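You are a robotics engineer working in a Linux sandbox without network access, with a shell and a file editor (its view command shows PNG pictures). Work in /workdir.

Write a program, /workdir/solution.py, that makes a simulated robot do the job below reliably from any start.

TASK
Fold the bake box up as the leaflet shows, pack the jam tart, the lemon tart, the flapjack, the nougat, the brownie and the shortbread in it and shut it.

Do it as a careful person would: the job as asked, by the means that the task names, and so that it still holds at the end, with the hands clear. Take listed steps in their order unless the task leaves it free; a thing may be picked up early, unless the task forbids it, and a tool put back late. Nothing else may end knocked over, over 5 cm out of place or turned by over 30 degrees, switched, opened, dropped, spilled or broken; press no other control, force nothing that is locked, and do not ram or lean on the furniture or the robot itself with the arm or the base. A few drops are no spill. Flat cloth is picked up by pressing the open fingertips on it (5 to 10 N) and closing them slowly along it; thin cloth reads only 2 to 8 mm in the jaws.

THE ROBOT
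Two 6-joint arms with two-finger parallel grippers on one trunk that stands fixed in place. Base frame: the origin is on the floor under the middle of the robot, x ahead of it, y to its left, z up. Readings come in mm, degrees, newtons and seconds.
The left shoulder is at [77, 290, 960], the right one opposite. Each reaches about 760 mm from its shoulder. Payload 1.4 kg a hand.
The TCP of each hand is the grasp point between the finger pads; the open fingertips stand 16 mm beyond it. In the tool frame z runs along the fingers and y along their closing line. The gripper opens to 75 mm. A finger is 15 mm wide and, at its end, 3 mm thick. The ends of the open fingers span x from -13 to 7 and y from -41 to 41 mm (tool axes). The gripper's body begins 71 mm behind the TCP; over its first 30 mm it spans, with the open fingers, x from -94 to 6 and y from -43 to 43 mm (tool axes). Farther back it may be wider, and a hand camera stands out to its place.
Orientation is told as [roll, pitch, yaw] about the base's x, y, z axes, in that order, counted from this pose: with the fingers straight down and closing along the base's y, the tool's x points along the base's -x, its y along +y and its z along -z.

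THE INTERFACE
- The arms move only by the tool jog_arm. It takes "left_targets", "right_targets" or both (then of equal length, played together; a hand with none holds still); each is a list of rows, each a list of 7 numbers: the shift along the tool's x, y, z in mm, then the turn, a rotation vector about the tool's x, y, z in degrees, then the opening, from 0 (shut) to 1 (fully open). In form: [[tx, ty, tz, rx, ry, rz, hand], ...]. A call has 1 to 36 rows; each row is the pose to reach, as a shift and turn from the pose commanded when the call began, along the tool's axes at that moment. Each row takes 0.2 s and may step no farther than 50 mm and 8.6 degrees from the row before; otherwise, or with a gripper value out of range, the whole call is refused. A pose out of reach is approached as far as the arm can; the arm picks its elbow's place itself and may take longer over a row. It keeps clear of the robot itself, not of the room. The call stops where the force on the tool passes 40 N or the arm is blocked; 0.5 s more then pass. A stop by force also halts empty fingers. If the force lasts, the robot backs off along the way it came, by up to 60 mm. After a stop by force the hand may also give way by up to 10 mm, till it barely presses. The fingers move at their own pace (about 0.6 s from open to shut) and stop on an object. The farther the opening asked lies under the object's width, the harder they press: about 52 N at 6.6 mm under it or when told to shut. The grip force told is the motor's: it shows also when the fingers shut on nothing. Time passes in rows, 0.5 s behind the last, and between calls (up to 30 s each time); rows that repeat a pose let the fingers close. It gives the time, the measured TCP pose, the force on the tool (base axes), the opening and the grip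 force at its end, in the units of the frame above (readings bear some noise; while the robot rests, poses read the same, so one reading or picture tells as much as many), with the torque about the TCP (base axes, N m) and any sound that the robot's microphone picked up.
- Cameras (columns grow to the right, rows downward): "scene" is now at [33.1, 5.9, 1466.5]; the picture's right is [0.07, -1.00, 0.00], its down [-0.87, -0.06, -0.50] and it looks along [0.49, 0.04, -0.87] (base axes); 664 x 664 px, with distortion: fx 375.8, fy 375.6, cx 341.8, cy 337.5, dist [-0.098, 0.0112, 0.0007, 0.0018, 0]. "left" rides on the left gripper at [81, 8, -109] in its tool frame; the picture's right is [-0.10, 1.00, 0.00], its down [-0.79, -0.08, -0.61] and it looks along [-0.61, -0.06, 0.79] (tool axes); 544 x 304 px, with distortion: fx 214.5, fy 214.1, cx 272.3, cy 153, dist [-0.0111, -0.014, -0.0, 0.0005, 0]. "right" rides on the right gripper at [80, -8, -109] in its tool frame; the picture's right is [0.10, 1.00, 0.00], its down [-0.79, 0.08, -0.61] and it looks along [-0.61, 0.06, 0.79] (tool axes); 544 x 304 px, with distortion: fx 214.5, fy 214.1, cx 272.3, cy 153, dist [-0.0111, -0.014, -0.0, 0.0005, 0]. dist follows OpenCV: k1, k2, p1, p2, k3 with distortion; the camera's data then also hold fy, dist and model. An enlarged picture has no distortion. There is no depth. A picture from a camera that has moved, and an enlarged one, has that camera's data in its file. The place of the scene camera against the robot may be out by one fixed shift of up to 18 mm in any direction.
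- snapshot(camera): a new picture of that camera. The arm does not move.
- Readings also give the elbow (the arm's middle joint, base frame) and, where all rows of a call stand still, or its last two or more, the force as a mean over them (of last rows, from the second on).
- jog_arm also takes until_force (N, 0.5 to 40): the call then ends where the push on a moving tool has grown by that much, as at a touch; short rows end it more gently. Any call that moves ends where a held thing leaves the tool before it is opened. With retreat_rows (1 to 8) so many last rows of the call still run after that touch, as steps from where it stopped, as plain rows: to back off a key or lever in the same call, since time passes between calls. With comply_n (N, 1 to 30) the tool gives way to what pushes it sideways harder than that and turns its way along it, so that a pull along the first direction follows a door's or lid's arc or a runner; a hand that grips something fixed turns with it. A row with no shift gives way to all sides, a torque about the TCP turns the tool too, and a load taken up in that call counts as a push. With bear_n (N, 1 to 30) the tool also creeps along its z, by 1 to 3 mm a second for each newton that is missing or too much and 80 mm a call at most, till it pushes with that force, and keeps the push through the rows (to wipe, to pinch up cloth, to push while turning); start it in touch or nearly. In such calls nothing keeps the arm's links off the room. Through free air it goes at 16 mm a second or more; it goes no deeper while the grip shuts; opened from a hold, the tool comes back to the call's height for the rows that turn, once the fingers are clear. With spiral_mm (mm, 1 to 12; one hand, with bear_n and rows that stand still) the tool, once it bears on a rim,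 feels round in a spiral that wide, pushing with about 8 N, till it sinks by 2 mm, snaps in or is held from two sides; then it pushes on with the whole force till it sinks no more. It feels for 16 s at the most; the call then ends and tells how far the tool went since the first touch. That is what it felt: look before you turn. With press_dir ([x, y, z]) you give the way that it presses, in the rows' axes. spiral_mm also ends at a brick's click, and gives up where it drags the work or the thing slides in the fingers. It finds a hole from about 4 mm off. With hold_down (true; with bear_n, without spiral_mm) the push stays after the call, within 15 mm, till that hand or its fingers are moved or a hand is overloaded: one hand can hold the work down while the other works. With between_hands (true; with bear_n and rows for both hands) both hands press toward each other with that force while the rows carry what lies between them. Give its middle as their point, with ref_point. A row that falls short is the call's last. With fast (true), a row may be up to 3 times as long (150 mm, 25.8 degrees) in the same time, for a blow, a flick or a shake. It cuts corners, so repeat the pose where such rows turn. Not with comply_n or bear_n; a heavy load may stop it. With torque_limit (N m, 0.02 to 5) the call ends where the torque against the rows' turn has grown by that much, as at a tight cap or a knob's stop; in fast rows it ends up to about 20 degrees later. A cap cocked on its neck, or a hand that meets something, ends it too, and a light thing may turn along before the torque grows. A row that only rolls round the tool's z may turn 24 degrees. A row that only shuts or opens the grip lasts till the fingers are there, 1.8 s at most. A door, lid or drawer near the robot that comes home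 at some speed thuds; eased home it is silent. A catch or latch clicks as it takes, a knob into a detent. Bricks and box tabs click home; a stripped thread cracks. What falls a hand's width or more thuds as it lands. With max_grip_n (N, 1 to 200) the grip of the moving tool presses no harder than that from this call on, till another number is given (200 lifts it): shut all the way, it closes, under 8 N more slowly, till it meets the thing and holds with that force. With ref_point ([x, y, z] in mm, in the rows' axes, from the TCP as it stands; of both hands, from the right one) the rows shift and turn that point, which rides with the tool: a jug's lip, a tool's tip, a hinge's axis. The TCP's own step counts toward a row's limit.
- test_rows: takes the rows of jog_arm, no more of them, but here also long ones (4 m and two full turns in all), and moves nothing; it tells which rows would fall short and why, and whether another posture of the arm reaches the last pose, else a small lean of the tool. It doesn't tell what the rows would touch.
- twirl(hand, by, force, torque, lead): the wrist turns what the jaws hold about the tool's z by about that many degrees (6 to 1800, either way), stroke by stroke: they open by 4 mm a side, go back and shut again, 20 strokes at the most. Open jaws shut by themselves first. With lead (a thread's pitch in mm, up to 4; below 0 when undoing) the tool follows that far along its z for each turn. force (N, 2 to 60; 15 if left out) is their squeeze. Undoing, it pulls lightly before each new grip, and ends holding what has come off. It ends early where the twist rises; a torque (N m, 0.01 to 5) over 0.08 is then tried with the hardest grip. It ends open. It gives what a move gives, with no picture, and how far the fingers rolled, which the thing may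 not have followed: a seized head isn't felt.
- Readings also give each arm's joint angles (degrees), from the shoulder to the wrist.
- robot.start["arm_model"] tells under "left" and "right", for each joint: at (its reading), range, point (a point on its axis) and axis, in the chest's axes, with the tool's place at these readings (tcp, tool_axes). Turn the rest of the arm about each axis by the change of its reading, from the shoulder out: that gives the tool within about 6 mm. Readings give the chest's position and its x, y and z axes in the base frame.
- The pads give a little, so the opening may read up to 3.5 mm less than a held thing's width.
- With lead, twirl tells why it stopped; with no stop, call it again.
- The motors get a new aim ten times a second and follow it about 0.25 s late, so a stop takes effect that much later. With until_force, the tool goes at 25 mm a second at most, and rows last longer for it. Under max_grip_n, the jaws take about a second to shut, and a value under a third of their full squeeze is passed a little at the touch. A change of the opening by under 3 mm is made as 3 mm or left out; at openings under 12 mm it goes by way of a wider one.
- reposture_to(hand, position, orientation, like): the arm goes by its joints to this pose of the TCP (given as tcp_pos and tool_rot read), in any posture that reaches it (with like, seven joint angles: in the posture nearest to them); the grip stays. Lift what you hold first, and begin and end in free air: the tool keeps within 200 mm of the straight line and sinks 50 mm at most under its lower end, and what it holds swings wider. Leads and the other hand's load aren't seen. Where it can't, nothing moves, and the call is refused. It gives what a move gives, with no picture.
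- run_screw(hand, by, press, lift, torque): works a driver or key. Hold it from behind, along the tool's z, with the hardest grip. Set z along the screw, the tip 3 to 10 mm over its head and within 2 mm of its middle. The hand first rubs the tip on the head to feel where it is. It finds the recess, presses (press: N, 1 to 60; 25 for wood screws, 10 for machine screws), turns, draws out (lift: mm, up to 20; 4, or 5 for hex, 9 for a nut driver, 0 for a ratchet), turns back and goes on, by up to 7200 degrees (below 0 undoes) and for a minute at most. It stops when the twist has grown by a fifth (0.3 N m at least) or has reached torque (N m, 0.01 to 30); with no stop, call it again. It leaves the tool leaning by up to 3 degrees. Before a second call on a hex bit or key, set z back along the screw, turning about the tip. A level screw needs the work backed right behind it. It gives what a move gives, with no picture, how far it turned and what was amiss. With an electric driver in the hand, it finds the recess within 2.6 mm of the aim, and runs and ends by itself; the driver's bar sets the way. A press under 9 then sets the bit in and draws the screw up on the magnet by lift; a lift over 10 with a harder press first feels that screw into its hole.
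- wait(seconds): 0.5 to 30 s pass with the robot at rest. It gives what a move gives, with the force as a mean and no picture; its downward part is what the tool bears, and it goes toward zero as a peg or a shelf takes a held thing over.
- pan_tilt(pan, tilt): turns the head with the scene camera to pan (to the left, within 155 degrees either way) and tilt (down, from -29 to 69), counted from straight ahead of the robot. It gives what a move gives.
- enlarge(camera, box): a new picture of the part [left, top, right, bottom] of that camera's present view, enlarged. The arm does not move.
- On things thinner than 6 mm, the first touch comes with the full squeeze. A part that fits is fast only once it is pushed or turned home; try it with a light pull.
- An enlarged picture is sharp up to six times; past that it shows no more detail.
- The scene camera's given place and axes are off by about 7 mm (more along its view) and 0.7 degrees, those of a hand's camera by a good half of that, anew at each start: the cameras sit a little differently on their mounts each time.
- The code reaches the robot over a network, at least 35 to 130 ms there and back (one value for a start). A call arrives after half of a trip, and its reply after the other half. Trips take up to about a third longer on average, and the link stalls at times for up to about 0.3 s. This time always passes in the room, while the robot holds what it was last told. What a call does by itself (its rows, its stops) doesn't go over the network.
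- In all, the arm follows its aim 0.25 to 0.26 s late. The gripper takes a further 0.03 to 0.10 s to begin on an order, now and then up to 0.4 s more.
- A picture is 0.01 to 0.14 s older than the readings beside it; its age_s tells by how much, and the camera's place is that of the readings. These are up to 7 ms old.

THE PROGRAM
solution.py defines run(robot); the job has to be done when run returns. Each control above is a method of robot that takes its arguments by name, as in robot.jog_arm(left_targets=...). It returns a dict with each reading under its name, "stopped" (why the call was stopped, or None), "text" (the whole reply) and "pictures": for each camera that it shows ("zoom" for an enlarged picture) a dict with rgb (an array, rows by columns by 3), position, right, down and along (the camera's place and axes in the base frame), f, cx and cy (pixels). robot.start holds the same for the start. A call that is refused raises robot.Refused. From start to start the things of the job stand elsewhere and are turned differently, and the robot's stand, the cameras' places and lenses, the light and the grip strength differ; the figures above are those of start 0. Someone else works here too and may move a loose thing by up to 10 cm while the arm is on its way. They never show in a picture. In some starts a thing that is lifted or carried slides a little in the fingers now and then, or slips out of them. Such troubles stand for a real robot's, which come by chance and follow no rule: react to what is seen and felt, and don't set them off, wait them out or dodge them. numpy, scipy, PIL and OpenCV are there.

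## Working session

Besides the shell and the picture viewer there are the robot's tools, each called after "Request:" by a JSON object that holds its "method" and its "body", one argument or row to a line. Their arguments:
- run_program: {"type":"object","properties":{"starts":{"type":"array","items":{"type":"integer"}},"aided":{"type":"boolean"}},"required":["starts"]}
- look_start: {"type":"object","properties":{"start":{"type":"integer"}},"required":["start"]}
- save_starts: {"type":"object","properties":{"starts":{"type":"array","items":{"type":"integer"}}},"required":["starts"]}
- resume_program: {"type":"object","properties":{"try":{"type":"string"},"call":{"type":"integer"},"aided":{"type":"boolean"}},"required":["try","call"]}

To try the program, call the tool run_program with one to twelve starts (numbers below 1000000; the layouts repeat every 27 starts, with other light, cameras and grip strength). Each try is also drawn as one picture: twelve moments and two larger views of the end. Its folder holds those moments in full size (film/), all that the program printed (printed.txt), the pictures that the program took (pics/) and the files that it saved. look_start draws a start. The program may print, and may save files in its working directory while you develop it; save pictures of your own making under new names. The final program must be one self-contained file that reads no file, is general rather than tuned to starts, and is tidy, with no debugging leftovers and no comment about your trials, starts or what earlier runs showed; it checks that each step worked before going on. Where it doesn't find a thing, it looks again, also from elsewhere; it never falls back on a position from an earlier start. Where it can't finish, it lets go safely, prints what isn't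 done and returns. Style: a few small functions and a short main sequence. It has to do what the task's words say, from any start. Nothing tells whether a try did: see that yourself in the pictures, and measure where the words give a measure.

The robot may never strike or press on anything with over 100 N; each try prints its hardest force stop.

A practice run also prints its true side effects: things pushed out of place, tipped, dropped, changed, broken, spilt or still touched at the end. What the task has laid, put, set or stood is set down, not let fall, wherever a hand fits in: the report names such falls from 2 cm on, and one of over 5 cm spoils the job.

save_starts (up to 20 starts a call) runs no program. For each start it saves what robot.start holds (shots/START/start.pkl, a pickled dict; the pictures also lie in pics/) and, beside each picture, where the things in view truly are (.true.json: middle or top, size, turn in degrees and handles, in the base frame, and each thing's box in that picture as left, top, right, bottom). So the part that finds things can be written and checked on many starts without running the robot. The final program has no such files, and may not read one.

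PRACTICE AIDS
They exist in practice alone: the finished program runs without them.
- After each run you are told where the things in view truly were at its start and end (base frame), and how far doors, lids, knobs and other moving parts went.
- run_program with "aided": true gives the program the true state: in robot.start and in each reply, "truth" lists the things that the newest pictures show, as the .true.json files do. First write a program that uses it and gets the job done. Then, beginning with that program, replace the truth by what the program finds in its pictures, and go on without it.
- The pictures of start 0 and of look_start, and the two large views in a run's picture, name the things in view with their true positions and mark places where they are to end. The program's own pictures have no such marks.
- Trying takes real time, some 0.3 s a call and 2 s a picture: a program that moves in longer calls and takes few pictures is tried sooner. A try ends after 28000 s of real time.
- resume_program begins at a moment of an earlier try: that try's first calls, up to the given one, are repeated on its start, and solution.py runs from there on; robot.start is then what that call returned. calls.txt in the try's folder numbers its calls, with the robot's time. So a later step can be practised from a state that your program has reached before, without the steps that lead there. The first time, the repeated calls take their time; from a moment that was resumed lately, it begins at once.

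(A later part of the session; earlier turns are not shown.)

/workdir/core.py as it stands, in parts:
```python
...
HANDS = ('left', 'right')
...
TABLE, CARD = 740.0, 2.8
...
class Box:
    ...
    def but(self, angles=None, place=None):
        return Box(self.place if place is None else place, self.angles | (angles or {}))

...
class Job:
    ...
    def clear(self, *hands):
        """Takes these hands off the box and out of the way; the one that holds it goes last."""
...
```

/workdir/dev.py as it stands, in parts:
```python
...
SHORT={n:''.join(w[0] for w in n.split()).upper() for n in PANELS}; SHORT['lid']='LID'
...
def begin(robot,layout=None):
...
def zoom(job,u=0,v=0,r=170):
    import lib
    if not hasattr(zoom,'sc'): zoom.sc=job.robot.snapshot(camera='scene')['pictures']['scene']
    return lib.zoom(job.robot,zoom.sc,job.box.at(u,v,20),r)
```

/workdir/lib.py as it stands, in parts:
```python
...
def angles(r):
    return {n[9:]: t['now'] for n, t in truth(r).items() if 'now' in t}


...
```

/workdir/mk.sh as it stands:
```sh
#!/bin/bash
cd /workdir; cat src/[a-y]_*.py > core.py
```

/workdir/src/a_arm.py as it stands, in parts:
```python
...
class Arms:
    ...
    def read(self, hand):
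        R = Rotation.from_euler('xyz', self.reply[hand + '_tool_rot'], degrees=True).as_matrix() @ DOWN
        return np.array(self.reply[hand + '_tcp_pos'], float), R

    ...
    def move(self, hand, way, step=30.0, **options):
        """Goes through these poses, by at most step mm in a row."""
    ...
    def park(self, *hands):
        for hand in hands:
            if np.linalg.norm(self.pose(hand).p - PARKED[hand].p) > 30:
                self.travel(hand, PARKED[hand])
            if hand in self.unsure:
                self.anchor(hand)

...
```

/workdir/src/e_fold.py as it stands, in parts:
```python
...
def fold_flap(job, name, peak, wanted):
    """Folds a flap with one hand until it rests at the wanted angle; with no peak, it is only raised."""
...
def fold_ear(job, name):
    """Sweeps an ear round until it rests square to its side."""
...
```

```bash
cd /workdir; cat src/d_plan.py src/e_fold.py src/h_job.py dev.py
```

```text
class Jaws:
    """Poses of a hand that closes across a crease. Tilt raises the outer finger; lean and along suit the arm's reach."""

    def __init__(self, box, name, sign, lean, along):
        crease, self.out, _ = box.crease(name)
        self.sign, self.across = sign, np.cross(self.out, UP)
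        self.foot = np.array([*crease[:2], TABLE]) + along * self.across
        self.level = turn(self.out, lean) @ np.column_stack([-sign * self.across, sign * self.out, -UP])
        self.sideways = self.across * (self.level[:, 2] @ self.across) / self.level[2, 2]

    def __call__(self, inward, height, tilt, gap, push=(0, 0), finger=-1, squeeze=0.0, share=0.0):
        """The inner (-1) or outer (1) fingertip lies so far inward of the crease and so high, and pushes (inward, down)."""
        pose = Pose(self.foot - inward * self.out + height * (UP + self.sideways), turn(self.across, tilt) @ self.level,
                    gap - squeeze, -push[0] * self.out - push[1] * UP, TIP + finger * self.sign * gap / 2 * Y)
        pose.point = pose.point - finger * share * gap * self.out
        return pose


def jaw_styles(alongs, leans=(-20, -10, 0, 10, 20)):
    return {(sign, lean, along): 0.4 * abs(lean) + 0.04 * abs(along) for sign in (1, -1) for lean in leans for along in alongs}


class Work:
    """A hand's piece of work: its key poses in each style, the styles' costs, and where the other hand may hold the box."""

    def __init__(self, box, keys, styles, touched, pins=()):
        home = box.but(place=(0, 0, 0))
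        walls, ways = home.balls(touched), [keys(home, *style) for style in styles]
        room = np.array([min(cdist(pose.hull(), walls[:, :3]).min() for pose in way) for way in ways])
        self.keys, self.styles, self.pins = keys, list(styles), pins
        self.costs = np.array(list(styles.values())) + 2 * np.maximum(0, 10 - room)
        self.p, self.R = np.array([[x.p for x in way] for way in ways]), np.array([[x.R for x in way] for way in ways])

    def scores(self, hand, places):
        """How well the hand can work in each style with the box at each of the places."""
        Z = turn(UP, places[:, 2])[:, None, None]
        p = (Z @ self.p[..., None])[..., 0] + places[:, None, None] * [1, 1, 0]
        return np.minimum(leeway(hand, p, Z @ self.R).min(-1), 25) - self.costs


def best_pin(hand, box, spots, busy):
    """The best pose to press the box down with both fingertips at one of the spots (u, v), and how good it is."""
    options = [(0.3 * rank + 0.12 * abs(tilt), Pose(box.at(*spot, CARD), aim(box.place[2] + yaw, tilt, 0), 70, -22 * UP))
               for rank, spot in enumerate(spots) for yaw in range(0, 360, 30) for tilt in (0, 15, 30, 42, -20)
               if abs(spot[0]) + 35 * abs(np.sin(np.radians(yaw))) < 80]
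    scores = np.minimum(leeway(hand, np.array([x.p for _, x in options]), np.array([x.R for _, x in options])), 25)
    scores -= [cost for cost, _ in options]
    walls, best = box.balls(), (-99, None)
    for i in np.argsort(-scores):
        cost, pose = options[i]
        if scores[i] <= max(best[0], -5):
            break
        score = min(scores[i], 2.5 * cdist(pose.hull(), walls[:, :3]).min() - 10 - cost)
        if score > best[0]:
            score = min(score, (clearance(arm_balls(hand, [pose]), busy) - 15) / 1.5 - cost)
            best = max(best, (score, pose), key=lambda b: b[0])
    return best


def best_plan(work, box, hand, scores):
    """The plan (score, hand, style, the other hand's pin) for the best of the styles."""
    style, score, pin = work.styles[scores.argmax()], scores.max(), None
    if work.pins and score > 0:
        keys = work.keys(box, *style)
        holds, pin = best_pin(other(hand), box, work.pins, arm_balls(hand, keys + [keys[1].shifted(90 * UP)]))
        score = min(score, holds + 4)
    return score, hand, style, pin


def plan_here(work, box):
    return max((best_plan(work, box, hand, work.scores(hand, box.place[None])[0]) for hand in HANDS), key=lambda p: p[0])


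def grip_pose(box, side, sign, lean):
    """The open hand astride a side wall."""
    return Jaws(box, side, sign, lean, 0)(-24, 22, 0, 38, finger=1)


def grip_work(box):
    sides = [side for side in ('left side', 'right side') if box.angles[side] > 70]
    styles = {(side, sign, lean): 0.15 * abs(lean) for side in sides for sign in (1, -1) for lean in (-30, -15, 0, 15, 30)}
    return Work(box, lambda *style: [grip_pose(*style)], styles, [n for side in sides for n in family(side)])


def free_places(box, floor, places):
    """Whether the box lies on the table, clear of all else, at each of the places."""
    points = box.but(place=(0, 0, 0)).footprint()
    return floor((turn(UP, places[:, 2])[:, None] @ points[..., None])[..., 0][..., :2] + places[:, None, :2]).min(1) > 0


def plan_move(work, box, floor):
    """The best place for this work that one hand can slide the box to: (the work's score there, place, hand, grip)."""
    places = np.array(list(itertools.product(range(270, 570, 20), range(30, 400, 20), range(-130, 60, 10))), float)
    grips, shift = grip_work(box), places - box.place
    for part in (1, 0.75, 0.5):
        shift = shift[free_places(box, floor, box.place + part * shift)]
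    options = []
    for shifts in np.array_split(shift, len(shift) // 150 + 1):
        places = box.place + shifts
        holds = np.array([np.min([grips.scores(hand, box.place + t * shifts) for t in (0, 0.5, 1)], 0) for hand in HANDS])
        cost = 0.012 * np.hypot(*shifts[:, :2].T) + 0.02 * np.abs(shifts[:, 2]) + np.maximum(0, 14 - holds.max((0, 2)))
        cost += 0.02 * np.hypot(*(places[:, :2] - [370, 150]).T) + 0.04 * np.abs(places[:, 2] + 15)
        for hand in HANDS:
            scores = work.scores(hand, places)
            options += [(scores[i].max() - cost[i], cost[i], places[i], hand, scores[i], holds[:, i])
                        for i in np.nonzero(holds.max((0, 2)) > 3)[0]]
    best, tried = (-99, -99, None, None, None), []
    for hope, cost, place, hand, scores, holds in sorted(options, key=lambda o: -o[0]):
        if hope < best[0] + 2 or len(tried) > 40:
            break
        if not any(hand == h and np.abs(place - p).sum() < 45 for h, p in tried):
            tried.append((hand, place))
            score = best_plan(work, box.but(place=place), hand, scores)[0]
            which, style = np.unravel_index(holds.argmax(), holds.shape)
            best = max(best, (score - cost, score, place, HANDS[which], grips.styles[style]), key=lambda b: b[0])
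    return best[1:]


FLAPS = {'left side': 47.2, 'right side': 47.2, 'wall top': 50.6, 'front wall': 53, 'left lid wing': 38, 'right lid wing': 38, 'lid flap': 38}


def flap_work(box, name):
    def keys(box, *style):
        jaws = Jaws(box, name, *style)
        return [jaws(20, CARD, -3, 75), jaws(30, CARD, 38, 25)]
    return Work(box, keys, jaw_styles((-16, 0, 16) if 'wall' in name else (-30, 0, 30)), family(name))


def nip_stroke(arms, hand, jaws, depth, length, rest, top):
    """One fingertip pins the card down while the other nips the flap's edge, and the hand tilts to lift it."""
    span, height = polar(X, Y, rest)[:2] * length
    arms.move(hand, [jaws(depth, CARD, -2.5, span + depth, (0, 28), squeeze=13, share=0.3)] * 5, max_grip_n=12)
    if arms.gap(hand) < span + depth - 11:
        return
    inside = arms.gap(hand) - span

    def chord(tilt):
        run, rise = polar(X, Y, tilt)[:2] * inside
        return run + np.sqrt(max(length ** 2 - (rise + height) ** 2, 400))
    steps = [(-2.5, 0.2), (-2.5, 0.1), (-2, 0), (-1, 0), (0, 0), (1, 0), (2.5, 0)] if rest < 8 else [(-1, 0.1), (1, 0)]
    steps += [(tilt, 0) for tilt in np.r_[np.arange(4, top, 3.5), [top] * 12]]
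    arms.move(hand, [jaws(depth, CARD, tilt, chord(tilt), (0, 28), squeeze=8, share=share) for tilt, share in steps])
    note('  stroke %.1f/%.1f chord %.1f' % (inside, depth, chord(top)), hand)
    arms.move(hand, [jaws(depth, CARD, top / 2, min(75, chord(top) + 10), (0, 14)), jaws(depth, CARD, 0, 75, (0, 7))], 12)


def overfold(arms, hand, jaws, depth, peak):
    """Shuts the jaws on a raised flap, folds it far past upright and holds it, as the card springs back by almost half."""
    arms.move(hand, [jaws(depth, CARD, 0, gap, (0, 22)) for gap in np.r_[np.linspace(70, depth + 4, 10), depth + 4]], max_grip_n=10)
    if arms.gap(hand) > depth + 9:
        arms.move(hand, [jaws(depth, CARD, 0, 75, (0, 7))], 12)
        return False
    way = [jaws(depth, CARD, tilt, (depth * np.sin(np.radians(angle)) + 2) / np.cos(np.radians(angle - 90 - tilt)), (0, 22), squeeze=1)
           for angle, tilt in zip(np.linspace(95, peak, 12), np.linspace(3, 36, 12))]
    arms.move(hand, way + way[-1:] * 2, max_grip_n=16)
    arms.wait(9)
    note('  over %.1f' % way[-1].gap, hand)
    arms.move(hand, [jaws(depth, CARD, 30, 40, (0, 11)), jaws(depth, CARD, 15, 65, (0, 7)), jaws(depth, 8, 0, 75)], 14)
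    return True


def fold_flap(job, name, peak, wanted):
    """Folds a flap with one hand until it rests at the wanted angle; with no peak, it is only raised."""
    arms, length = job.arms, FLAPS[name]
    hand, style, _ = job.stage(flap_work(job.box, name))
    arms.travel(hand, Jaws(job.box, name, *style)(22, 22, -2.5, 75))
    locked = 36
    for _ in range(9):
        job.look(hand, name)
        rest, jaws = job.box.bend(name), Jaws(job.box, name, *style)
        if rest >= wanted:
            return
        depth = min(69 - length * np.cos(np.radians(rest)), 30)
        arms.move(hand, [jaws(depth, 7, -2.5, 75), jaws(depth, CARD, -2.5, 75, (0, 28), share=0.3)], 10)
        if not peak or rest < locked:
            nip_stroke(arms, hand, jaws, depth, length, rest, 26 if rest < 8 else 36)
        elif overfold(arms, hand, jaws, depth, peak):
            peak += 4
        else:
            locked = min(rest + 4, 55)
        arms.move(hand, [jaws(depth, 22, -2.5, 75)], 12)
    raise Trouble(f'the {name} does not stay up')


def ear_pose(box, name, angle, face, spin, toward, tilt):
    """The rear one of two fingers astride an ear touches it at this angle. The fingers' straight edge, which turns along
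    by the share spin, and their lean are told as angles of the ear."""
    def heading(a):
        return np.degrees(np.arctan2(*polar(out, inward, a)[1::-1]))
    crease, out, inward = box.crease(name)
    along = np.cross(out, inward)
    crease = crease + along * (TABLE + 14 - crease[2]) / along[2]
    edge = face + spin * np.clip(angle, 0, 70)
    R = aim(heading(toward), tilt, heading(edge) + 180 - heading(toward))
    rear = np.sign(R[:, 1] @ polar(out, inward, edge + (90 if face > 45 else -90)))
    finger = (HAND[FINGER_SIDE == rear] - TIP) @ R.T
    ray, push = polar(out, inward, angle), polar(out, inward, angle + 90)
    push = unit(push * [1, 1, 0])
    low, high = (np.max(finger[finger[:, 2] < height] @ push) for height in (8, 40))
    tip = crease + 42 * ray - (high + CARD / 2) * push
    pose = Pose([*tip[:2], TABLE + 13 + 34 * max(0, rear * R[2, 1])], R, 34, push * np.clip(angle / 100, 0, 1.3), TIP + 17 * rear * Y)
    pose.overhang, pose.clear = high - low, pose.shifted(-19 * push)
    return pose


def ear_work(box, name):
    """Pushed high up, an ear tips its side over and jams on the floor, so the fingertip has to lead."""
    def keys(box, *style):
        return [ear_pose(box, name, 0, *style).clear, ear_pose(box, name, 70, *style), ear_pose(box, name, 148, *style)]
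    turns = [(180, 0), (180, 0.6), (150, 0), (120, 0), (90, 0.5), (0, 1), (20, 1)]
    leans = [(0, 0)] + list(itertools.product(range(0, 360, 30), (12, 24, 36)))
    styles = {style: 0.2 * ear_pose(box, name, 148, *style).overhang + 0.15 * style[3] + 2 * style[1]
              for style in (a + b for a in turns for b in leans)
              if max(ear_pose(box, name, angle, *style).overhang for angle in (5, 30, 55)) < 2}
    pins = [(u, v) for v in (0, 100, -115, 160, 215) for u in (-40, 40)]
    return Work(box, keys, styles, [name], pins)


def fold_ear(job, name):
    """Sweeps an ear round until it rests square to its side."""
    hand, style, pin = job.stage(ear_work(job.box, name))
    job.hold(other(hand), pin)
    peak = 148
    for _ in range(3):
        job.arms.travel(hand, ear_pose(job.box, name, job.box.angles[name], *style).clear.shifted(50 * UP), 70)
        job.look(hand, name)
        way = [ear_pose(job.box, name, angle, *style) for angle in np.linspace(job.box.angles[name], peak, 14)]
        job.arms.move(hand, [way[0].clear.shifted(45 * UP), way[0].clear, way[0].clear] + way + way[-1:], 14)
        job.arms.wait(8)
        note('  over %s' % (job.arms.pose(hand).p - way[-1].p), hand)
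        back = [ear_pose(job.box, name, angle, *style).shifted(0 * UP) for angle in np.linspace(peak, 65, 7)]
        job.arms.move(hand, back + [back[-1].shifted(55 * UP)], 14)
        job.look(hand, name)
        if job.box.angles[name] > 76:
            return
        peak += min(1.5 * (87 - job.box.angles[name]), 15)
    raise Trouble(f'the {name} does not stay folded')


def roll_way(jaws, steps=14):
    """The outer finger stands the front wall up; the inner one then rolls the inner wall down against it."""
    way = [jaws(inward, height, -35, 75, (push, 0), finger=1)
           for inward, height, push in ((-54, 12, 0), (-35, 18, 2), (-16, 28, 3), (-1.4, 32, 5))]
    for down in np.linspace(-15, 90, steps):
        fold = polar(Y, X, 45 + down / 2) * 6.7 + polar(X, -Y, down) * 33 + polar(Y, X, down) * CARD / 2
        tilt = np.interp(down, [-15, 0, 45, 90], [35, 30, 12, 0])
        gap = (fold[0] + CARD / 2) / np.cos(np.radians(tilt))
        way.append(jaws(fold[0], 48.6 + fold[1], -tilt, gap, (3, 2), squeeze=0.5))
    return way


def roll_work(box):
    def keys(box, *style):
        way = roll_way(Jaws(box, 'front wall', *style), 2)
        return [way[0], way[3], way[-1]]
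    pins = [(u, v) for v in (100, 60, 160) for u in (0, -40, 40)]
    return Work(box, keys, jaw_styles((-16, 0, 16)), family('front wall'), pins)


class Job:
    """The robot, what it knows of the box and the table, and the hand that holds the box down."""

    def __init__(self, robot):
        self.robot, self.arms = robot, Arms(robot)
        self.box = self.floor = self.held = None

    def hold(self, hand, pin):
        self.arms.travel(hand, pin.shifted(25 * UP))
        self.arms.move(hand, [pin.shifted(2 * UP), pin], 10)
        self.held = hand, pin

    def clear(self, *hands):
        """Takes these hands off the box and out of the way; the one that holds it goes last."""
        holder, pin = self.held or (None, None)
        self.arms.park(*(hand for hand in hands if hand != holder))
        if holder in hands:
            self.held = None
            self.arms.move(holder, [pin.shifted(0 * UP), pin.shifted(30 * UP)], 12)
            self.arms.park(holder)

    def slide(self, place, hand, grip):
        """Takes the box by a side wall and slides it to the place."""
        self.clear(other(hand))
        self.arms.travel(hand, grip_pose(self.box, *grip).shifted(50 * UP))
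        self.look(hand)
        start, pose = self.box.place, grip_pose(self.box, *grip)
        self.arms.move(hand, [pose.shifted(50 * UP), pose] + [pose.shifted(0 * UP, 1.6)] * 4, 14, max_grip_n=12)
        way = [grip_pose(self.box.but(place=start + t * (place - start)), *grip) for t in np.linspace(0, 1, 12)]
        self.arms.move(hand, [pose.shifted(0 * UP, 1.6) for pose in way + way[-1:]], 12)
        note('  slid', hand)
        self.arms.move(hand, [way[-1]] * 3 + [way[-1].shifted(50 * UP)], 14)
        self.box = self.box.but(place=place)
        self.look(hand)

    def stage(self, work):
        """Finds a good plan for the work, and slides the box to a better place first where that is needed."""
        if self.held:
            self.clear(*HANDS)
        for _ in range(3):
            plan = plan_here(work, self.box)
            if plan[0] > 15 or max(self.box.angles['left side'], self.box.angles['right side']) < 70:
                break
            score, *move = plan_move(work, self.box, self.floor)
            note('plan %.0f -> %.0f %s' % (plan[0], score, move))
            if score < plan[0] + 4:
                break
            self.slide(*move)
        else:
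            plan = plan_here(work, self.box)
        note('plan %.0f %s %s' % plan[:3])
        if plan[0] < 0:
            raise Trouble('no hand reaches the box there')
        self.clear(*(HANDS if plan[3] else [other(plan[1])]))
        return plan[1:]
import core
from core import *
import pickle,os
np.set_printoptions(precision=1, suppress=True, linewidth=200)
ZERO={18:{'left':[-0.6,0.6,-0.6,0.7,0.8,4.5],'right':[0.75,-0.9,1.65,-2.4,-0.75,0.35]},2:{'left':[0,2.2,-1.3,1.9,2,.1],'right':[-.8,1.5,-.8,.7,1.7,.4]}}
def truth(r): return {t['name']: t for t in r.get('truth', [])}
def tangles(r): return {n[9:]: t['now'] for n, t in truth(r).items() if 'now' in t}
SHORT={n:''.join(w[0] for w in n.split()).upper() for n in PANELS}; SHORT['lid']='LID'
class D: job=None; last={}; place=None; n=0
def note(tag,h=None):
    A=D.job.arms; an=tangles(A.reply); t=truth(A.reply)
    ch=' '.join('%s %.0f'%(SHORT[n],a) for n,a in an.items() if abs(a-D.last.get(n,0))>1.5)
    D.last.update({n:a for n,a in an.items() if abs(a-D.last.get(n,0))>1.5})
    pl=''
    if 'bake box' in t:
        b=t['bake box']; p=np.array([*b['centre'][:2],b['yaw'],b['tilt']])
        if D.place is None or np.abs(p-D.place).max()>1.5: D.place=p; pl=str(p.astype(int))
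    snd=[l for l in A.reply['text'].split('\n') if 'sound' in l or 'hear' in l or 'click' in l]
    print('%3.0f'%A.reply['time_s'],tag,ch,pl,'' if h is None else 'g %.1f f %.0f'%(A.gap(h),A.reply[h+'_finger_force']),*snd,flush=True)
core.note=note
def true_box(job,r):
    t=truth(r); b=t.get('bake box')
    job.box=job.box.but(tangles(r),[*b['centre'][:2],b['yaw']] if b else None)
def true_look(job,hand=None,*names):
    r=job.robot.snapshot(camera=hand or 'scene'); true_box(job,job.arms.reply); true_box(job,r)
    pickle.dump(dict(hand=hand,names=names,reply={k:v for k,v in job.arms.reply.items() if k!='pictures'},pic={k:v for k,v in r['pictures'][hand or 'scene'].items()},place=job.box.place,angles=job.box.angles),open('look%03d.pkl'%D.n,'wb')); D.n+=1
    A=job.arms; g=getattr(A,'goal',None); A.goal=None
    note('  look'+(' %s'%(A.pose(hand).p-g.p) if g and hand else ''))
def begin(robot,layout=None):
    if 'left_tcp_pos' not in robot.start: robot.start=robot.wait(seconds=.5)
    job=D.job=Job(robot); job.box=Box([0,0,0]); true_box(job,robot.start)
    if layout is None: layout=18 if job.box.place[2]<-60 else 2
    job.arms.zero={h:np.array(ZERO[layout][h]) for h in HANDS}
    tray,edge={18:((346,-129,179),195),2:((414,-180,-143),245)}[layout]
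    def floor(p):
        d=np.abs((p-tray[:2])@turn(UP,tray[2])[:2,:2])-[85,120]
        return np.minimum(np.minimum(np.linalg.norm(np.maximum(d,0),axis=-1)-25,p[...,0]-edge+10),720-p[...,0])
    job.floor=floor; Job.look=true_look
    return job
def zoom(job,u=0,v=0,r=170):
    import lib
    if not hasattr(zoom,'sc'): zoom.sc=job.robot.snapshot(camera='scene')['pictures']['scene']
    return lib.zoom(job.robot,zoom.sc,job.box.at(u,v,20),r)
```

```bash
cd /workdir; cat solution.py; ls runs | tail -15; ls my/src_v1; for r in runs/0[01]*; do echo -n "$r "; done | fold -w 200; cat mont.py | head -40
```

```text
import sys; sys.path.insert(0,'/workdir')
from dev import *
def run(robot):
    job=begin(robot); A=job.arms; A.park(*HANDS); job.look(None); job.box=Box(job.box.place); h='left'; L=[]
    for name,style in (('left side',(-1,20,0)),('right side',(1,0,0))) if job.box.place[2]>-60 else (('right side',(-1,0,0)),):
        jaws=Jaws(job.box,name,*style); depth=21.8
        A.travel(h,jaws(22,22,-2.5,75)); print(name)
        def st(tag):
            P=A.pose(h); fi,fo=P.finger(-style[0]),P.finger(style[0]); c=lambda p:np.array([(jaws.foot-p)@jaws.out,p[2]-TABLE])
            q=inverse(h,*A.read(h))[0]; dq=inverse(h,*A.told[h][:2])[0]-q; pts,ax,p,R=chain(h,q)
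            tau=-(np.cross(ax,p-pts)@A.reply[h+'_force']/1000+ax@A.reply[h+'_ft_torque'])
            print(tag,'in',c(fi),'out',c(fo),'F',A.reply[h+'_force'],'dq',dq,'k',(tau/np.radians(dq))[1:5].round())
            r=robot.snapshot(camera=h); t=truth(r).get('bake box')
            pickle.dump(dict(hand=h,names=[],reply={k:v for k,v in A.reply.items() if k!='pictures'},pic=dict(r['pictures'][h]),place=[*t['centre'][:2],t['yaw']] if t else job.box.place,angles=job.box.angles),open('look%03d.pkl'%D.n,'wb')); D.n+=1
        A.move(h,[jaws(depth,7,-2.5,75)]+[jaws(depth,CARD-3,-2.5,75)]*3,8); st('touch')
        for F in (8,16,26):
            A.move(h,[jaws(depth,CARD,-2.5,75,(0,F),share=.3)]*2,8); A.wait(.5); st('p%d'%F)
        A.move(h,[jaws(depth,CARD-1,-2.5,75),jaws(depth,22,0,75)],10); note('')
    A.park(h)
026_start18
027_start18
028_start18
029_start18
030_start18
031_start18
031_start2
032_start2
033_start18
033_start2
034_start18
034_start2
035_start2
036_start18
036_start2
a_arm.py
b_box.py
e_fold.py
runs/003_start0 runs/004_start0 runs/005_start18 runs/006_start18 runs/007_start18 runs/008_start18 runs/009_start18 runs/010_start18 runs/011_start18 runs/012_start18 runs/013_start18 runs/014_start1
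8 runs/015_start18 runs/016_start18 runs/016_start2 runs/016_start45 runs/017_start18 runs/018_start18 runs/019_start18 #!/usr/bin/env python3
"""mont.py RUN [patterns...] [-w width] [-c cols]  -> my/v.jpg"""
import sys, glob, cv2, numpy as np, os
a=sys.argv[1:]; w=500; c=3
if '-w' in a: i=a.index('-w'); w=int(a[i+1]); del a[i:i+2]
if '-c' in a: i=a.index('-c'); c=int(a[i+1]); del a[i:i+2]
runs=sorted(glob.glob('/workdir/runs/*'),key=lambda r:int(os.path.basename(r).split('_')[0]))
fs=[]
for tok in a[0].split(','):
    run=runs[int(tok)] if tok.startswith('-') else [r for r in runs if int(os.path.basename(r).split('_')[0])==int(tok)][0]
    for p in (a[1:] or ['pics/*zoom.png']):
        sl=None
        if '@' in p: p,sl=p.split('@')
        g=sorted(glob.glob(run+'/'+p))
        fs+=eval('g[%s]'%sl) if sl else g
ims=[]
for f in fs:
    im=cv2.imread(f); im=cv2.resize(im,(w,int(im.shape[0]*w/im.shape[1])),interpolation=cv2.INTER_AREA)
    cv2.putText(im,(f.split('/')[3][:3]+' ' if ',' in a[0] else '')+os.path.basename(f)[:-4],(3,14),0,.5,(0,255,0),1); ims.append(im)
rows=[]
for i in range(0,len(ims),c):
    r=ims[i:i+c]; h=max(x.shape[0] for x in r)
    r=[np.pad(x,((0,h-x.shape[0]),(0,0),(0,0))) for x in r]
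    r=np.hstack(r); rows.append(np.pad(r,((0,0),(0,w*min(c,len(ims))-r.shape[1]),(0,0))))
cv2.imwrite('/workdir/my/v.jpg',np.vstack(rows),[cv2.IMWRITE_JPEG_QUALITY,90]); print(run,len(ims))
```

```bash
cd /workdir; ls runs/034_start18 | head -20; head -c 1500 runs/034_start18/printed.txt; echo; head -c 1500 runs/034_start2/printed.txt; ls runs/034_start2/*.py
```

```text
calls.txt
film
film.png
look000.pkl
pics
printed.txt
solution.py
  8   look  [405 189 -89   0] 
left side left (1, -20, 0) | -1 -2 F22 23 a12 | -2 -4 F19 17 a12 | -8 -9 F19 23 a14 | -6 -8 F19 22 a13 [405. 194. -89.]
right side left (-1, 0, 0) | +1 +0 F24 23 a14 | -1 -2 F17 18 a14 | -7 -8 F19 17 a14 | -4 -5 F19 18 a14 [406. 189. -89.]
left lid wing left (1, -20, 0) | +2 +1 F24 24 a13 | -0 -10 F18 18 a 0 | -7 -10 F19 20 a14 | -7 -10 F19 18 a14 [407. 198. -88.]

  8   look  [393 192   7   0] 
left side left (1, 20, 0) | +0 -7 F18 18 a 0 | -3 -12 F12 12 a 0 | -8 -17 F14 12 a 0 | -8 -17 F11 13 a15 [391. 194.   6.]
left side left (-1, 20, 0) | +1 -1 F16 16 a13 | -3 -13 F13 13 a 0 | -4 -13 F16 7 a 0 | -7 -18 F14 13 a 0 [393. 195.   6.]
right side left (1, -20, 0) | -5 -15 F16 17 a 0 | -9 -21 F11 12 a 0 | -9 -20 F9 10 a 0 | -8 -18 F12 11 a 0 [388. 195.   6.]
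right side left (1, 20, 0) | -9 -17 F18 19 a11 | -10 -20 F11 14 a10 | -10 -20 F11 12 a 0 | -9 -18 F11 12 a 0 [390. 192.   6.]
left lid wing left (1, -20, 0) | -8 -18 F23 20 a 0 | +6 +0 F20 15 a20 | +6 +0 F20 18 a26 | +1 -7 F19 12 a28 [387. 190.   5.]
left lid wing left (1, 20, 0) | -8 -16 F19 19 a 6 | -9 -21 F16 15 a 6 | -9 -18 F15 15 a 6 | -10 -18 F16 16 a 6 [400. 181.   4.]
runs/034_start2/solution.py
```

```bash
cd /workdir; for r in 003_start0 004_start0 005_start18 006_start18 007_start18; do echo "== $r"; grep -v "^import\|^from" runs/$r/solution.py | head -c 1500; echo; head -c 700 runs/$r/printed.txt; done
```

```text
== 003_start0
def run(robot):
    r=robot.jog_arm(left_targets=[[10*k,40*k,-5*k,0,0,0,1] for k in range(1,9)])
    print(r['text'])
    print(json.dumps(r.get('truth')))
    print(r['pictures'].keys())
    r=robot.snapshot(camera='scene')
    print(r['text'])
    robot.enlarge(camera='scene',box=[210,85,390,220])
    robot.enlarge(camera='scene',box=[210,100,300,180])
    robot.enlarge(camera='scene',box=[295,100,385,180])
    r=robot.enlarge(camera='scene',box=[140,220,360,400])
    print(r['text'])
    print({k:v for k,v in r['pictures']['zoom'].items() if k!='rgb'})

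time_s: 2.1
left_tcp_pos: [229.3, 442.2, 989.3]
left_tool_rot: [0.0, 0.1, -0.1]
left_force: [-3.1, -3.0, -3.7]
left_ft_torque: [0.07, -0.04, 0.07]
left_finger_gap: 75.0
left_finger_force: 0.1
left_joint angles: [-33.7, -3.3, 0.0, 105.7, 77.7, 90.0, -33.7]
left_elbow: [64.1, 303.0, 1223.9]
right_tcp_pos: [242.2, -487.0, 987.2]
right_tool_rot: [-0.8, -0.2, 0.0]
right_force: [-0.3, 0.5, 0.4]
right_ft_torque: [-0.05, -0.03, -0.03]
right_finger_gap: 75.0
right_finger_force: 0.0
right_joint angles: [-39.3, 4.0, 0.0, 98.8, 76.5, 90.5, -39.3]
right_elbow: [90.2, -323.9, 1223.0]
left joints allow a turn about the tool's z of: [80.0, -160.0]
chest position: [0.1, -0.0, 959.9]
chest axes: [[1.0, 0.0, 0== 004_start0
print(os.getcwd(), os.listdir('.'), sys.path)
sys.path.insert(0,'/workdir')
def run(robot):
    A=Arms(robot); sc=robot.start['pictures']['scene']
    A.repose('left',[380,80,1050],aim(-90,90,90)); A.show()
    print(A.last['text']); print(ik('left',A.pos['left'],A.R['left']))
    zoom(robot,sc,[380,140,1050],110)
    zoom(robot,sc,[380,90,1050],45)
    A.move(left=[(None,aim(-90,90,0))]); A.show()
    zoom(robot,sc,[380,140,1050],110)
    A.move(left=[(None,None,0)]*4); A.show()
    zoom(robot,sc,[380,100,1050],60)
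    robot.snapshot(camera='left')

 l pos [ 380.2   79.1 1051. ] err [ 0.2 -0.9  1. ] rerr [ 0.  -0.3  0.2] F [-4.  -0.2  0.1] gap 75.0
 r pos [ 242.  -487.1  987.2] err [ 0.  -0.1  0. ] rerr [0. 0. 0.] F [-0.3  0.7  0.4] gap 75.0
time_s: 1.5
left_tcp_pos: [380.2, 79.1, 1== 005_start18
sys.path.insert(0,'/workdir')
def run(robot):
    A=Arms(robot); sc=robot.start['pictures']['scene']
    b=truth(robot.start)['bake box']; C=np.array([*b['centre'][:2],740.]); B=rz(b['yaw'])
    W=lambda u,v,z: C+B@np.array([u,v,z],float)
    A.repose('left',W(-165,0,150),aim(-90,0,90)); 
    A.move(left=[(W(-165,0,40),None,0)],right=[(W(130,0,200),aim(60,25,-60),0)]); A.show()
    robot.snapshot(camera='left'); robot.snapshot(camera='scene')
    for z in range(30,-12,-3):
        A.move(left=[(W(-165,0,z),)]); print(z+740,A.pos['left'],A.force['left'])
        if abs(A.force['left'][2])>22: break
    A.move(left=[(W(-165,0,40),)])
    A.move(right=[(W(20,0,40),)])
    for z in range(30,-22,-3):
        A.move(right=[(W(20,0,z),)]); print(z+740,A.pos['right'],A.force['right'])
        if abs(A.force['right'][2])>18: break
    robot.snapshot(camera='right'); robot.snapshot(camera='scene')
    zoom(robot,sc,W(-80,0,20),150)

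 l pos [403.8 354.5 782.8] err [1.7 0.5 2.8] rerr [ 0.  -0.4  0.1] F [ 0.5 -0.3  1.4] gap 0.0
 r pos [409.1  56.2 940.9] err [ 1.8 -2.8  0.9] rerr [-0.3  0.1 -0.2] F [1.9 2.1 1.1] gap 0.0
770 [404.  355.5 771.8] [-0.2 -0.4  0.7]
767 [403.4 354.5 769.4] [-0.2  1.   0.1]
764 [403.6 355.  766.4] [-3.6 -0.8  2.2]
761 [403.1 355.4 763.4] [ 1.7 -0.2  0.2]
758 [402.8 354.6 761.1] [ 0.6 -0.3 -0.7]
755 [403.6 354.6 757.9] [-0.3 -0.1  0.9]
752 [403.  355.1 754.9] [-1.5  0.1  1.4]
749 [403.2 354.7 754.7] [-1.6  0.7  2.9]
746 [403.2 355.  754.5] [-2.4 -0.3  4.5]
743 [403.2 355.5 754.3] [-2.4 -1.2  6.4]
740 [403.3 354.6 754.1] [-2.8 -1.5  7. ]
737 [403.3 354.7 753.8] [-3.4 -0.3  8.4]
734 [403.3 354.8 753== 006_start18
sys.path.insert(0,'/workdir')
def run(robot):
    A=Arms(robot); sc=robot.start['pictures']['scene']
    b=truth(robot.start)['bake box']; C=np.array([*b['centre'][:2],740.]); B=rz(b['yaw'])
    W=lambda u,v,z: C+B@np.array([u,v,z],float)
    RL=aim(-90,20,90); RR=aim(60,25,-60)
    A.repose('left',W(-165,0,150),RL); A.repose('right',W(130,0,200),RR)
    A.move(left=[(W(-155,0,40),None,0)],right=[(W(50,0,40),RR,0)])
    A.move(right=[(W(50,0,16),)],left=[(W(-152,0,14),)],step=10)
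    A.move(right=[pressing('right',W(50,0,18),RR,[0,0,-12])],step=10); A.show()
    print('dq',felt(A,'right'),'tau',fk('right',ik('right',A.pos['right'],A.R['right'])[0])[2][:3].T@A.force['right']/1000)
    A.move(left=[pressing('left',W(-152,0,14),RL,[0,0,-2])]); A.show()
    def rep(t):
        print(t,'tcp',B.T@(A.pos['left']-C),'F',A.force['left'],'side',angles(A.last).get('left side'),'box',truth(A.last).get('bake box',{}).get('centre'))
    for u in (-146,-142,-138,-134,-130):
        A.move(left=[pressing('left',W(u,0,14),RL,[0,0,-2])]); rep(u)
    zoom(robot,sc,W(-110,0,20),70)
    for a in (5,10,15,20,30,45,60,75,90):
        r=35
        A.move(left=[(W(-91.5-5-r*np.cos(np.radians(a)),0,14+r*np.sin(np.radians(a))),RL)]); rep(a)
        if a in (20,60,90): zoom(robot,sc,W(-110,0,20),70)
    A.move(left=[(W(-140,0,70),)]); rep('off')
    zoom(robot,sc,W(-110,0,20),70)

 l pos [403.  342.3 756.7] err [0.7 1.3 2.7] rerr [ 0.2 -0.2  0. ] F [0.7 0.6 0.5] gap 0.0
 r pos [407.  136.1 755.4] err [31.5 43.  57.3] rerr [10.7 -6.2 -0.2] F [ 4.3  4.8 10.7] gap 0.0
dq [ 0.2  4.7  1.8  5.5 -2.7 -0.9] tau [-0.2 -7.  -5.3 -2.2  0.4  0.4]
 l pos [403.7 342.7 755.7] err [1.8 0.2 6. ] rerr [-0.1 -0.4  0.1] F [-0.1  0.1  2.3] gap 0.0
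 r pos [405.7 136.8 755. ] err [30.2 43.7 56.9] rerr [10.6 -6.2 -0.1] F [ 2.3  1.4 11. ] gap 0.0
-146 tcp [-152.8    2.    15.5] F [1.  3.2 4.5] side 0.0 box [405.0, 189.0, 741.0]
-142 tcp [-152.3    1.9   15.7] F [1.7 4.4 6.2] side 0.0 box [405.0, 189.0, 741.0]
-138 tcp [-151.8    1.8   15.6] F [-0.2  3.8  4.8] side 0.0 box [405.0, 189.0, 741.0== 007_start18
sys.path.insert(0,'/workdir')
def run(robot):
    A=Arms(robot); sc=robot.start['pictures']['scene']
    b=truth(robot.start)['bake box']; C=np.array([*b['centre'][:2],740.]); B=rz(b['yaw'])
    W=lambda u,v,z: C+B@np.array([u,v,z],float)
    RL=aim(-90,20,90); RR=aim(60,25,-60)
    A.repose('left',W(-165,0,150),RL); A.repose('right',W(130,0,200),RR)
    A.move(right=[(W(50,0,40),RR,0)])
    A.move(right=[(W(50,0,16),)],step=10)
    A.move(right=[pressing('right',W(50,0,18),RR,[0,0,-14])],step=10)
    tip=np.array([0,39,15.])
    def rep(t):
        print(t,'tip',B.T@(A.pos['left']+A.R['left']@tip-C),'F',A.force['left'],'side',angles(A.last).get('left side'),'box',truth(A.last).get('bake box',{}).get('centre'))
    for tilt in (8,20,35,50):
        RL=aim(-90,tilt,90)
        at=lambda u,z,F=(0,0,0): pressing('left',W(u,0,z)-RL@tip,RL,B@np.array(F,float))
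        A.move(left=[(*at(-150,30),1)])
        A.move(left=[at(-148,5)],step=10); rep('tilt %d'%tilt)
        A.move(left=[at(-146,0,(0,0,-2))],step=5); rep('down')
        A.move(left=[at(-141,0,(7,0,-2))],step=3); rep('in')
        zoom(robot,sc,W(-130,0,10),50)
        A.move(left=[at(-141,0,(6,0,1))],step=3); rep('up')
        A.move(left=[at(-141,5,(5,0,2))],step=3); rep('up')
        A.move(left=[at(-139,12,(3,0,2))],step=3); rep('up')
        zoom(robot,sc,W(-130,0,10),50)
        if angles(A.last).get('left side',0)>5: break

tilt 8 tip [-147.1    1.8    7.1] F [0.3 0.1 0.3] side 0.0 box [405.0, 189.0, 741.0]
down tip [-147.     1.3    0.3] F [-0.9  0.2  3.7] side 0.0 box [405.0, 189.0, 741.0]
in tip [-135.5    1.     0.8] F [0.6 5.5 2. ] side -0.0 box [405.0, 189.0, 741.0]
up tip [-136.1    0.3    1. ] F [-3.4  3.1  0.1] side 0.0 box [405.0, 189.0, 741.0]
up tip [-136.5    0.1    3.2] F [ 0.1  3.9 -1.7] side 1.5 box [405.0, 189.0, 741.0]
up tip [-133.     1.8   12. ] F [ 0.8  0.3 -1. ] side 0.8 box [405.0, 189.0, 741.0]
tilt 20 tip [-148.2    1.1    6.8] F [1.  0.9 1.4] side 0.8 box [405.0, 189.0, 741.0]
down tip [-148.1    1.1    1.5] F [0.7 1.5 3.6] side 0.8 box [405.0, 189.0, 741.0]
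in tip [-136.5   -0.6    1
```

View /workdir/start0/pics/000_scene.png

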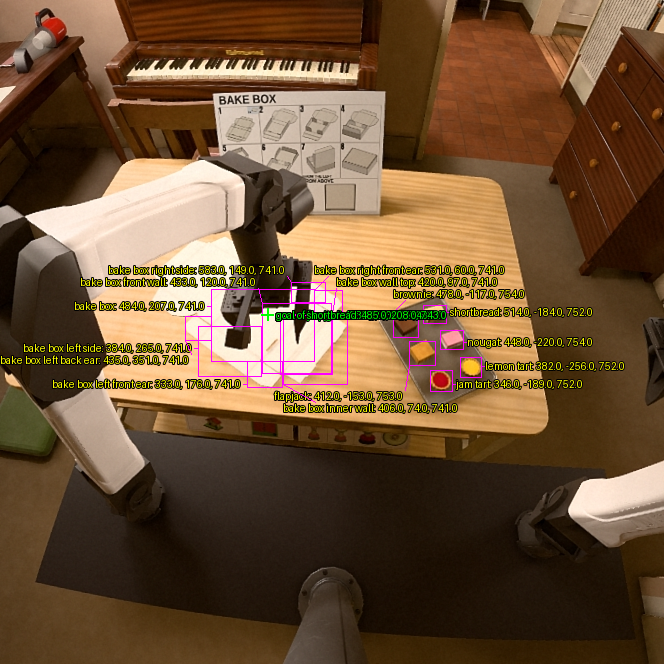

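```bash
cd /workdir; python3 - <<'E'
import re
s=open('src/e_fold.py').read()
s=s.replace("arms.move(hand, [jaws(depth, 7, -2.5, 75), jaws(depth, CARD, -2.5, 75, (0, 28), share=0.3)], 10)",
"arms.move(hand, [jaws(depth, 7, -2.5, 75)] + [jaws(depth, -1, -2.5, 75)] * 2\n                  + [jaws(depth, CARD, -2.5, 75, (0, PRESS), share=0.3)] * 2, 10)")
s=s.replace("(0, 28)","(0, PRESS)").replace("FLAPS = {","PRESS = 25\nFLAPS = {")
open('src/e_fold.py','w').write(s)
E
./mk.sh; cat > solution.py <<'E'
import sys; sys.path.insert(0,'/workdir')
from dev import *
def run(robot):
    job=begin(robot,18); A=job.arms
    A.park(*HANDS); job.look(None); print(job.box.place,{SHORT[n]:round(a) for n,a in job.box.angles.items() if abs(a)>2})
    try:
        fold_ear(job,'right back ear')
        fold_flap(job,'wall top',158,85)
        fold_flap(job,'front wall',None,26)
    except Trouble as e: print(e)
    job.clear(*HANDS); job.look(None); zoom(job)
E
tail -5 runs/031_start18/calls.txt | cut -c1-200; sed -n 95,101p runs/031_start18/calls.txt | cut -c1-160
```

```text
108 324.6 s snapshot
109 326.6 s jog_arm
110 330.5 s jog_arm
111 331.3 s reposture_to
112 331.4 s enlarge
95 287.4 s snapshot
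96 292.9 s jog_arm
97 296.1 s jog_arm
98 298.3 s jog_arm
99 298.4 s snapshot
100 304.7 s jog_arm
101 307.4 s jog_arm
```

Request:
{"method": "resume_program", "body": {
  "try": "031_start18",
  "call": 99,
  "aided": true
}}

```text
start 18: the program crashed; ended at 305 s after 4 calls; force stops 0; side effects: none; picture: runs/037_start18/film.png
truly, at the start (base frame, mm): bake box middle [405.0, 189.0, 741.0], turned -89.0 degrees; jam tart middle [385.0, -54.0, 752.0], turned -176.0 degrees; bake box inside top [407.0, 189.0, 743.0], turned -89.0 degrees; lemon tart middle [309.0, -53.0, 752.0], turned 172.0 degrees; flapjack middle [384.0, -129.0, 753.0], turned -177.0 degrees; nougat middle [308.0, -128.0, 754.0], turned 176.0 degrees; brownie middle [383.0, -204.0, 754.0], turned -173.0 degrees; shortbread middle [307.0, -203.0, 752.0], turned 174.0 degrees; baking tray middle [346.0, -129.0, 744.0], turned 179.0 degrees; bake box right front ear middle [304.0, 72.0, 741.0], turned to -0.0 degrees (shut 90.0, open 0.0); bake box front wall middle [305.0, 187.0, 741.0], turned to -0.0 degrees (shut 90.0, open 0.0); bake box right side middle [407.0, 73.0, 741.0], turned to 0.0 degrees (shut 90.0, open 0.0); bake box wall top middle [278.0, 186.0, 741.0], turned to -0.0 degrees (shut 90.0, open 0.0); bake box inner wall middle [251.0, 186.0, 741.0], turned to 0.0 degrees (shut 90.0, open 0.0); bake box right back ear middle [507.0, 75.0, 741.0], turned to 0.0 degrees (shut 90.0, open 0.0); bake box left front ear middle [300.0, 302.0, 741.0], turned to -0.0 degrees (shut 90.0, open 0.0)
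truly, at the end (base frame, mm): bake box middle [405.0, 232.0, 742.0], turned -10.0 degrees; jam tart middle [385.0, -54.0, 752.0], turned -176.0 degrees; bake box inside top [406.0, 234.0, 743.0], turned -10.0 degrees; lemon tart middle [309.0, -53.0, 752.0], turned 172.0 degrees; flapjack middle [384.0, -129.0, 753.0], turned -177.0 degrees; nougat middle [308.0, -128.0, 754.0], turned 176.0 degrees; brownie middle [383.0, -204.0, 754.0], turned -173.0 degrees; shortbread middle [307.0, -203.0, 752.0], turned 174.0 degrees; bake box left lid wing middle [337.0, 446.0, 742.0], turned to 0.1 degrees (shut 90.0, open 0.0); bake box left back ear middle [349.0, 316.0, 770.0], turned to 90.4 degrees (shut 90.0, open 0.0); bake box left side middle [311.0, 249.0, 765.0], turned to 78.8 degrees (shut 90.0, open 0.0); bake box lid middle [440.0, 424.0, 742.0], turned to 0.1 degrees (shut 90.0, open 0.0); bake box lid flap middle [455.0, 514.0, 742.0], turned to 0.1 degrees (shut 90.0, open 0.0); bake box back wall middle [423.0, 331.0, 742.0], turned to -0.1 degrees (shut 90.0, open 0.0); bake box left front ear middle [324.0, 166.0, 770.0], turned to 77.0 degrees (shut 90.0, open 0.0); baking tray middle [346.0, -129.0, 744.0], turned 179.0 degrees
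truly, parts that move: bake box right front ear turns from 90 (shut) to 0 (open) degrees: -0 at the start, -1.7 to 129 on the way, 76 at the end; bake box front wall turns from 90 (shut) to 0 (open) degrees: -0 at the start, -0 to 0.4 on the way, 0 at the end; bake box right side turns from 90 (shut) to 0 (open) degrees: 0 at the start, 0 to 135.2 on the way, 78.3 at the end; bake box wall top turns from 90 (shut) to 0 (open) degrees: -0 at the start, -0.1 to -0 on the way, -0.1 at the end; bake box inner wall turns from 90 (shut) to 0 (open) degrees: 0 at the start, 0 to 0.1 on the way, 0.1 at the end; bake box right back ear turns from 90 (shut) to 0 (open) degrees: 0 at the start, -1.7 to 0 on the way, -1.3 at the end; bake box left front ear turns from 90 (shut) to 0 (open) degrees: -0 at the start, -0 to 130.8 on the way, 77 at the end; bake box left side turns from 90 (shut) to 0 (open) degrees: 0 at the start, 0 to 132.6 on the way, 78.8 at the end
305   look LBE 90 LS 79 LFE 77 [405 232 -10   0] 
[405. 232. -10.] {'LS': 79, 'LFE': 77, 'LBE': 90, 'RFE': 76}
/workdir/core.py:713: RuntimeWarning: divide by zero encountered in divide
  crease = crease + along * (TABLE + 14 - crease[2]) / along[2]
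/workdir/core.py:713: RuntimeWarning: invalid value encountered in divide
  crease = crease + along * (TABLE + 14 - crease[2]) / along[2]
305 plan nan -> -99 [None, None, None]   
Traceback (most recent call last):
  File "solution.py", line 7, in run
    fold_ear(job,'right back ear')
    ~~~~~~~~^^^^^^^^^^^^^^^^^^^^^^
  File "/workdir/core.py", line 742, in fold_ear
    hand, style, pin = job.stage(ear_work(job.box, name))
                       ~~~~~~~~~^^^^^^^^^^^^^^^^^^^^^^^^^
  File "/workdir/core.py", line 828, in stage
    self.slide(*move)
    ~~~~~~~~~~^^^^^^^
  File "/workdir/core.py", line 805, in slide
    self.arms.travel(hand, grip_pose(self.box, *grip).shifted(50 * UP))
                           ~~~~~~~~~^^^^^^^^^^^^^^^^^
TypeError: Value after * must be an iterable, not NoneType
```

```bash
cd /workdir; cat > solution.py <<'E'
import sys; sys.path.insert(0,'/workdir')
from dev import *
def run(robot):
    job=begin(robot,18); A=job.arms; job.box=job.box.but({'right side':78.3,'right back ear':-1.3})
    A.park(*HANDS); job.look(None); print(job.box.place,{SHORT[n]:round(a) for n,a in job.box.angles.items() if abs(a)>2})
    try:
        fold_ear(job,'right back ear')
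        fold_flap(job,'wall top',158,85)
        fold_flap(job,'front wall',None,26)
    except Trouble as e: print(e)
    job.clear(*HANDS); job.look(None); zoom(job)
E
```

```text
(no output)
```

Request:
{"method": "resume_program", "body": {
  "try": "031_start18",
  "call": 99,
  "aided": true
}}

```text
start 18: the program ran to its end; ended at 478 s after 67 calls; force stops 0; side effects: none; picture: runs/038_start18/film.png
truly, at the start (base frame, mm): bake box middle [405.0, 189.0, 741.0], turned -89.0 degrees; jam tart middle [385.0, -54.0, 752.0], turned -176.0 degrees; bake box inside top [407.0, 189.0, 743.0], turned -89.0 degrees; lemon tart middle [309.0, -53.0, 752.0], turned 172.0 degrees; flapjack middle [384.0, -129.0, 753.0], turned -177.0 degrees; nougat middle [308.0, -128.0, 754.0], turned 176.0 degrees; brownie middle [383.0, -204.0, 754.0], turned -173.0 degrees; shortbread middle [307.0, -203.0, 752.0], turned 174.0 degrees; baking tray middle [346.0, -129.0, 744.0], turned 179.0 degrees; bake box right front ear middle [304.0, 72.0, 741.0], turned to -0.0 degrees (shut 90.0, open 0.0); bake box front wall middle [305.0, 187.0, 741.0], turned to -0.0 degrees (shut 90.0, open 0.0); bake box right side middle [407.0, 73.0, 741.0], turned to 0.0 degrees (shut 90.0, open 0.0); bake box wall top middle [278.0, 186.0, 741.0], turned to -0.0 degrees (shut 90.0, open 0.0); bake box inner wall middle [251.0, 186.0, 741.0], turned to 0.0 degrees (shut 90.0, open 0.0); bake box right back ear middle [507.0, 75.0, 741.0], turned to 0.0 degrees (shut 90.0, open 0.0); bake box left front ear middle [300.0, 302.0, 741.0], turned to -0.0 degrees (shut 90.0, open 0.0)
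truly, at the end (base frame, mm): bake box middle [407.0, 235.0, 742.0], turned -10.0 degrees; jam tart middle [385.0, -54.0, 752.0], turned -176.0 degrees; bake box inside top [407.0, 237.0, 743.0], turned -10.0 degrees; lemon tart middle [309.0, -53.0, 752.0], turned 172.0 degrees; flapjack middle [384.0, -129.0, 753.0], turned -177.0 degrees; nougat middle [308.0, -128.0, 754.0], turned 176.0 degrees; brownie middle [383.0, -204.0, 754.0], turned -173.0 degrees; shortbread middle [307.0, -203.0, 752.0], turned 174.0 degrees; bake box left lid wing middle [337.0, 448.0, 742.0], turned to 0.1 degrees (shut 90.0, open 0.0); bake box left back ear middle [349.0, 319.0, 770.0], turned to 89.9 degrees (shut 90.0, open 0.0); bake box left side middle [311.0, 252.0, 765.0], turned to 77.0 degrees (shut 90.0, open 0.0); bake box lid middle [439.0, 428.0, 742.0], turned to -0.0 degrees (shut 90.0, open 0.0); bake box lid flap middle [455.0, 517.0, 742.0], turned to 0.4 degrees (shut 90.0, open 0.0); bake box back wall middle [424.0, 334.0, 742.0], turned to 0.0 degrees (shut 90.0, open 0.0); bake box right back ear middle [490.0, 297.0, 771.0], turned to 87.5 degrees (shut 90.0, open 0.0); bake box left front ear middle [325.0, 168.0, 771.0], turned to 77.1 degrees (shut 90.0, open 0.0)
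truly, parts that move: bake box right front ear turns from 90 (shut) to 0 (open) degrees: -0 at the start, -0 to 100.5 on the way, 76 at the end; bake box front wall turns from 90 (shut) to 0 (open) degrees: -0 at the start, -0 to 77.2 on the way, 40.1 at the end; bake box right side turns from 90 (shut) to 0 (open) degrees: 0 at the start, 0 to 78.3 on the way, 74.6 at the end; bake box wall top turns from 90 (shut) to 0 (open) degrees: -0 at the start, -0.1 to 146.4 on the way, 74.8 at the end; bake box inner wall turns from 90 (shut) to 0 (open) degrees: 0 at the start, -0.1 to 15.8 on the way, 4.4 at the end; bake box right back ear turns from 90 (shut) to 0 (open) degrees: 0 at the start, -1.3 to 148.4 on the way, 87.5 at the end; bake box left front ear turns from 90 (shut) to 0 (open) degrees: -0 at the start, -0 to 97.2 on the way, 77.1 at the end; bake box left side turns from 90 (shut) to 0 (open) degrees: 78.8 at the start, 77 to 78.8 on the way, 77 at the end
305   look LBE 90 LS 79 LFE 77 [405 232 -10   0] 
[405. 232. -10.] {'LS': 79, 'LFE': 77, 'LBE': 90, 'RS': 78, 'RFE': 76}
305 plan 23 left (180, 0, 0, 0)   
321   look [-0.5 -1.5 -1. ] RS 78  
335   over [ 7.6 -1.3  2.5] RBE 148 RS 74  g 32.9 f 0
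338   look RBE 88  
353 plan 24 left (-1, 0, 16)   
358   look [-1.3  0.1 -0.7] RFE 76  
368   stroke 22.8/18.4 chord 70.1 IW 16 WT 25  g 67.6 f 7
372   look IW 2 WT 8  
381   stroke 23.6/19.2 chord 64.3 IW 16 WT 46 [407 236 -10   0] g 57.3 f 6
385   look IW 4 WT 22  
395   stroke 27.1/23.2 chord 56.0 IW 16 WT 78  g 48.8 f 0
398   look IW 5 WT 37  
417   over 14.6 FW 35 WT 93 [406 234 -10   0] g 34.5 f 10
420   look WT 54 FW 12 [407 236 -10   0] 
439   over 12.9 IW 7 FW 1 WT 146 LFE 91 RFE 91  g 14.0 f 12
443   look WT 87 FW 7 LFE 77 RFE 76 [407 240 -10   0] 
443 plan 25 left (-1, 0, 0)   
447   look [-1.4  1.3 -1. ]   
457   stroke 14.1/16.4 chord 64.2 FW 46 IW 5 WT 91 RFE 79 [407 238 -10   0] g 59.1 f 7
460   look FW 22 WT 87 RFE 76  
470   stroke 15.1/19.7 chord 57.0 FW 77 WT 74 LFE 97 RFE 100 LS 77 [407 235 -10   0] g 48.5 f 0
473   look FW 40 LFE 77 RFE 76  
478   look
```

```bash
cd /workdir; ls runs/038_start18/pics | tail -3; tail -3 runs/038_start18/calls.txt; ./mont.py 38 'pics/*zoom.png' -w 800 -c 1
```

```text
205_scene.png
206_zoom.json
206_zoom.png
164 478.2 s snapshot
165 478.3 s snapshot
166 478.4 s enlarge
/workdir/runs/038_start18 1
```

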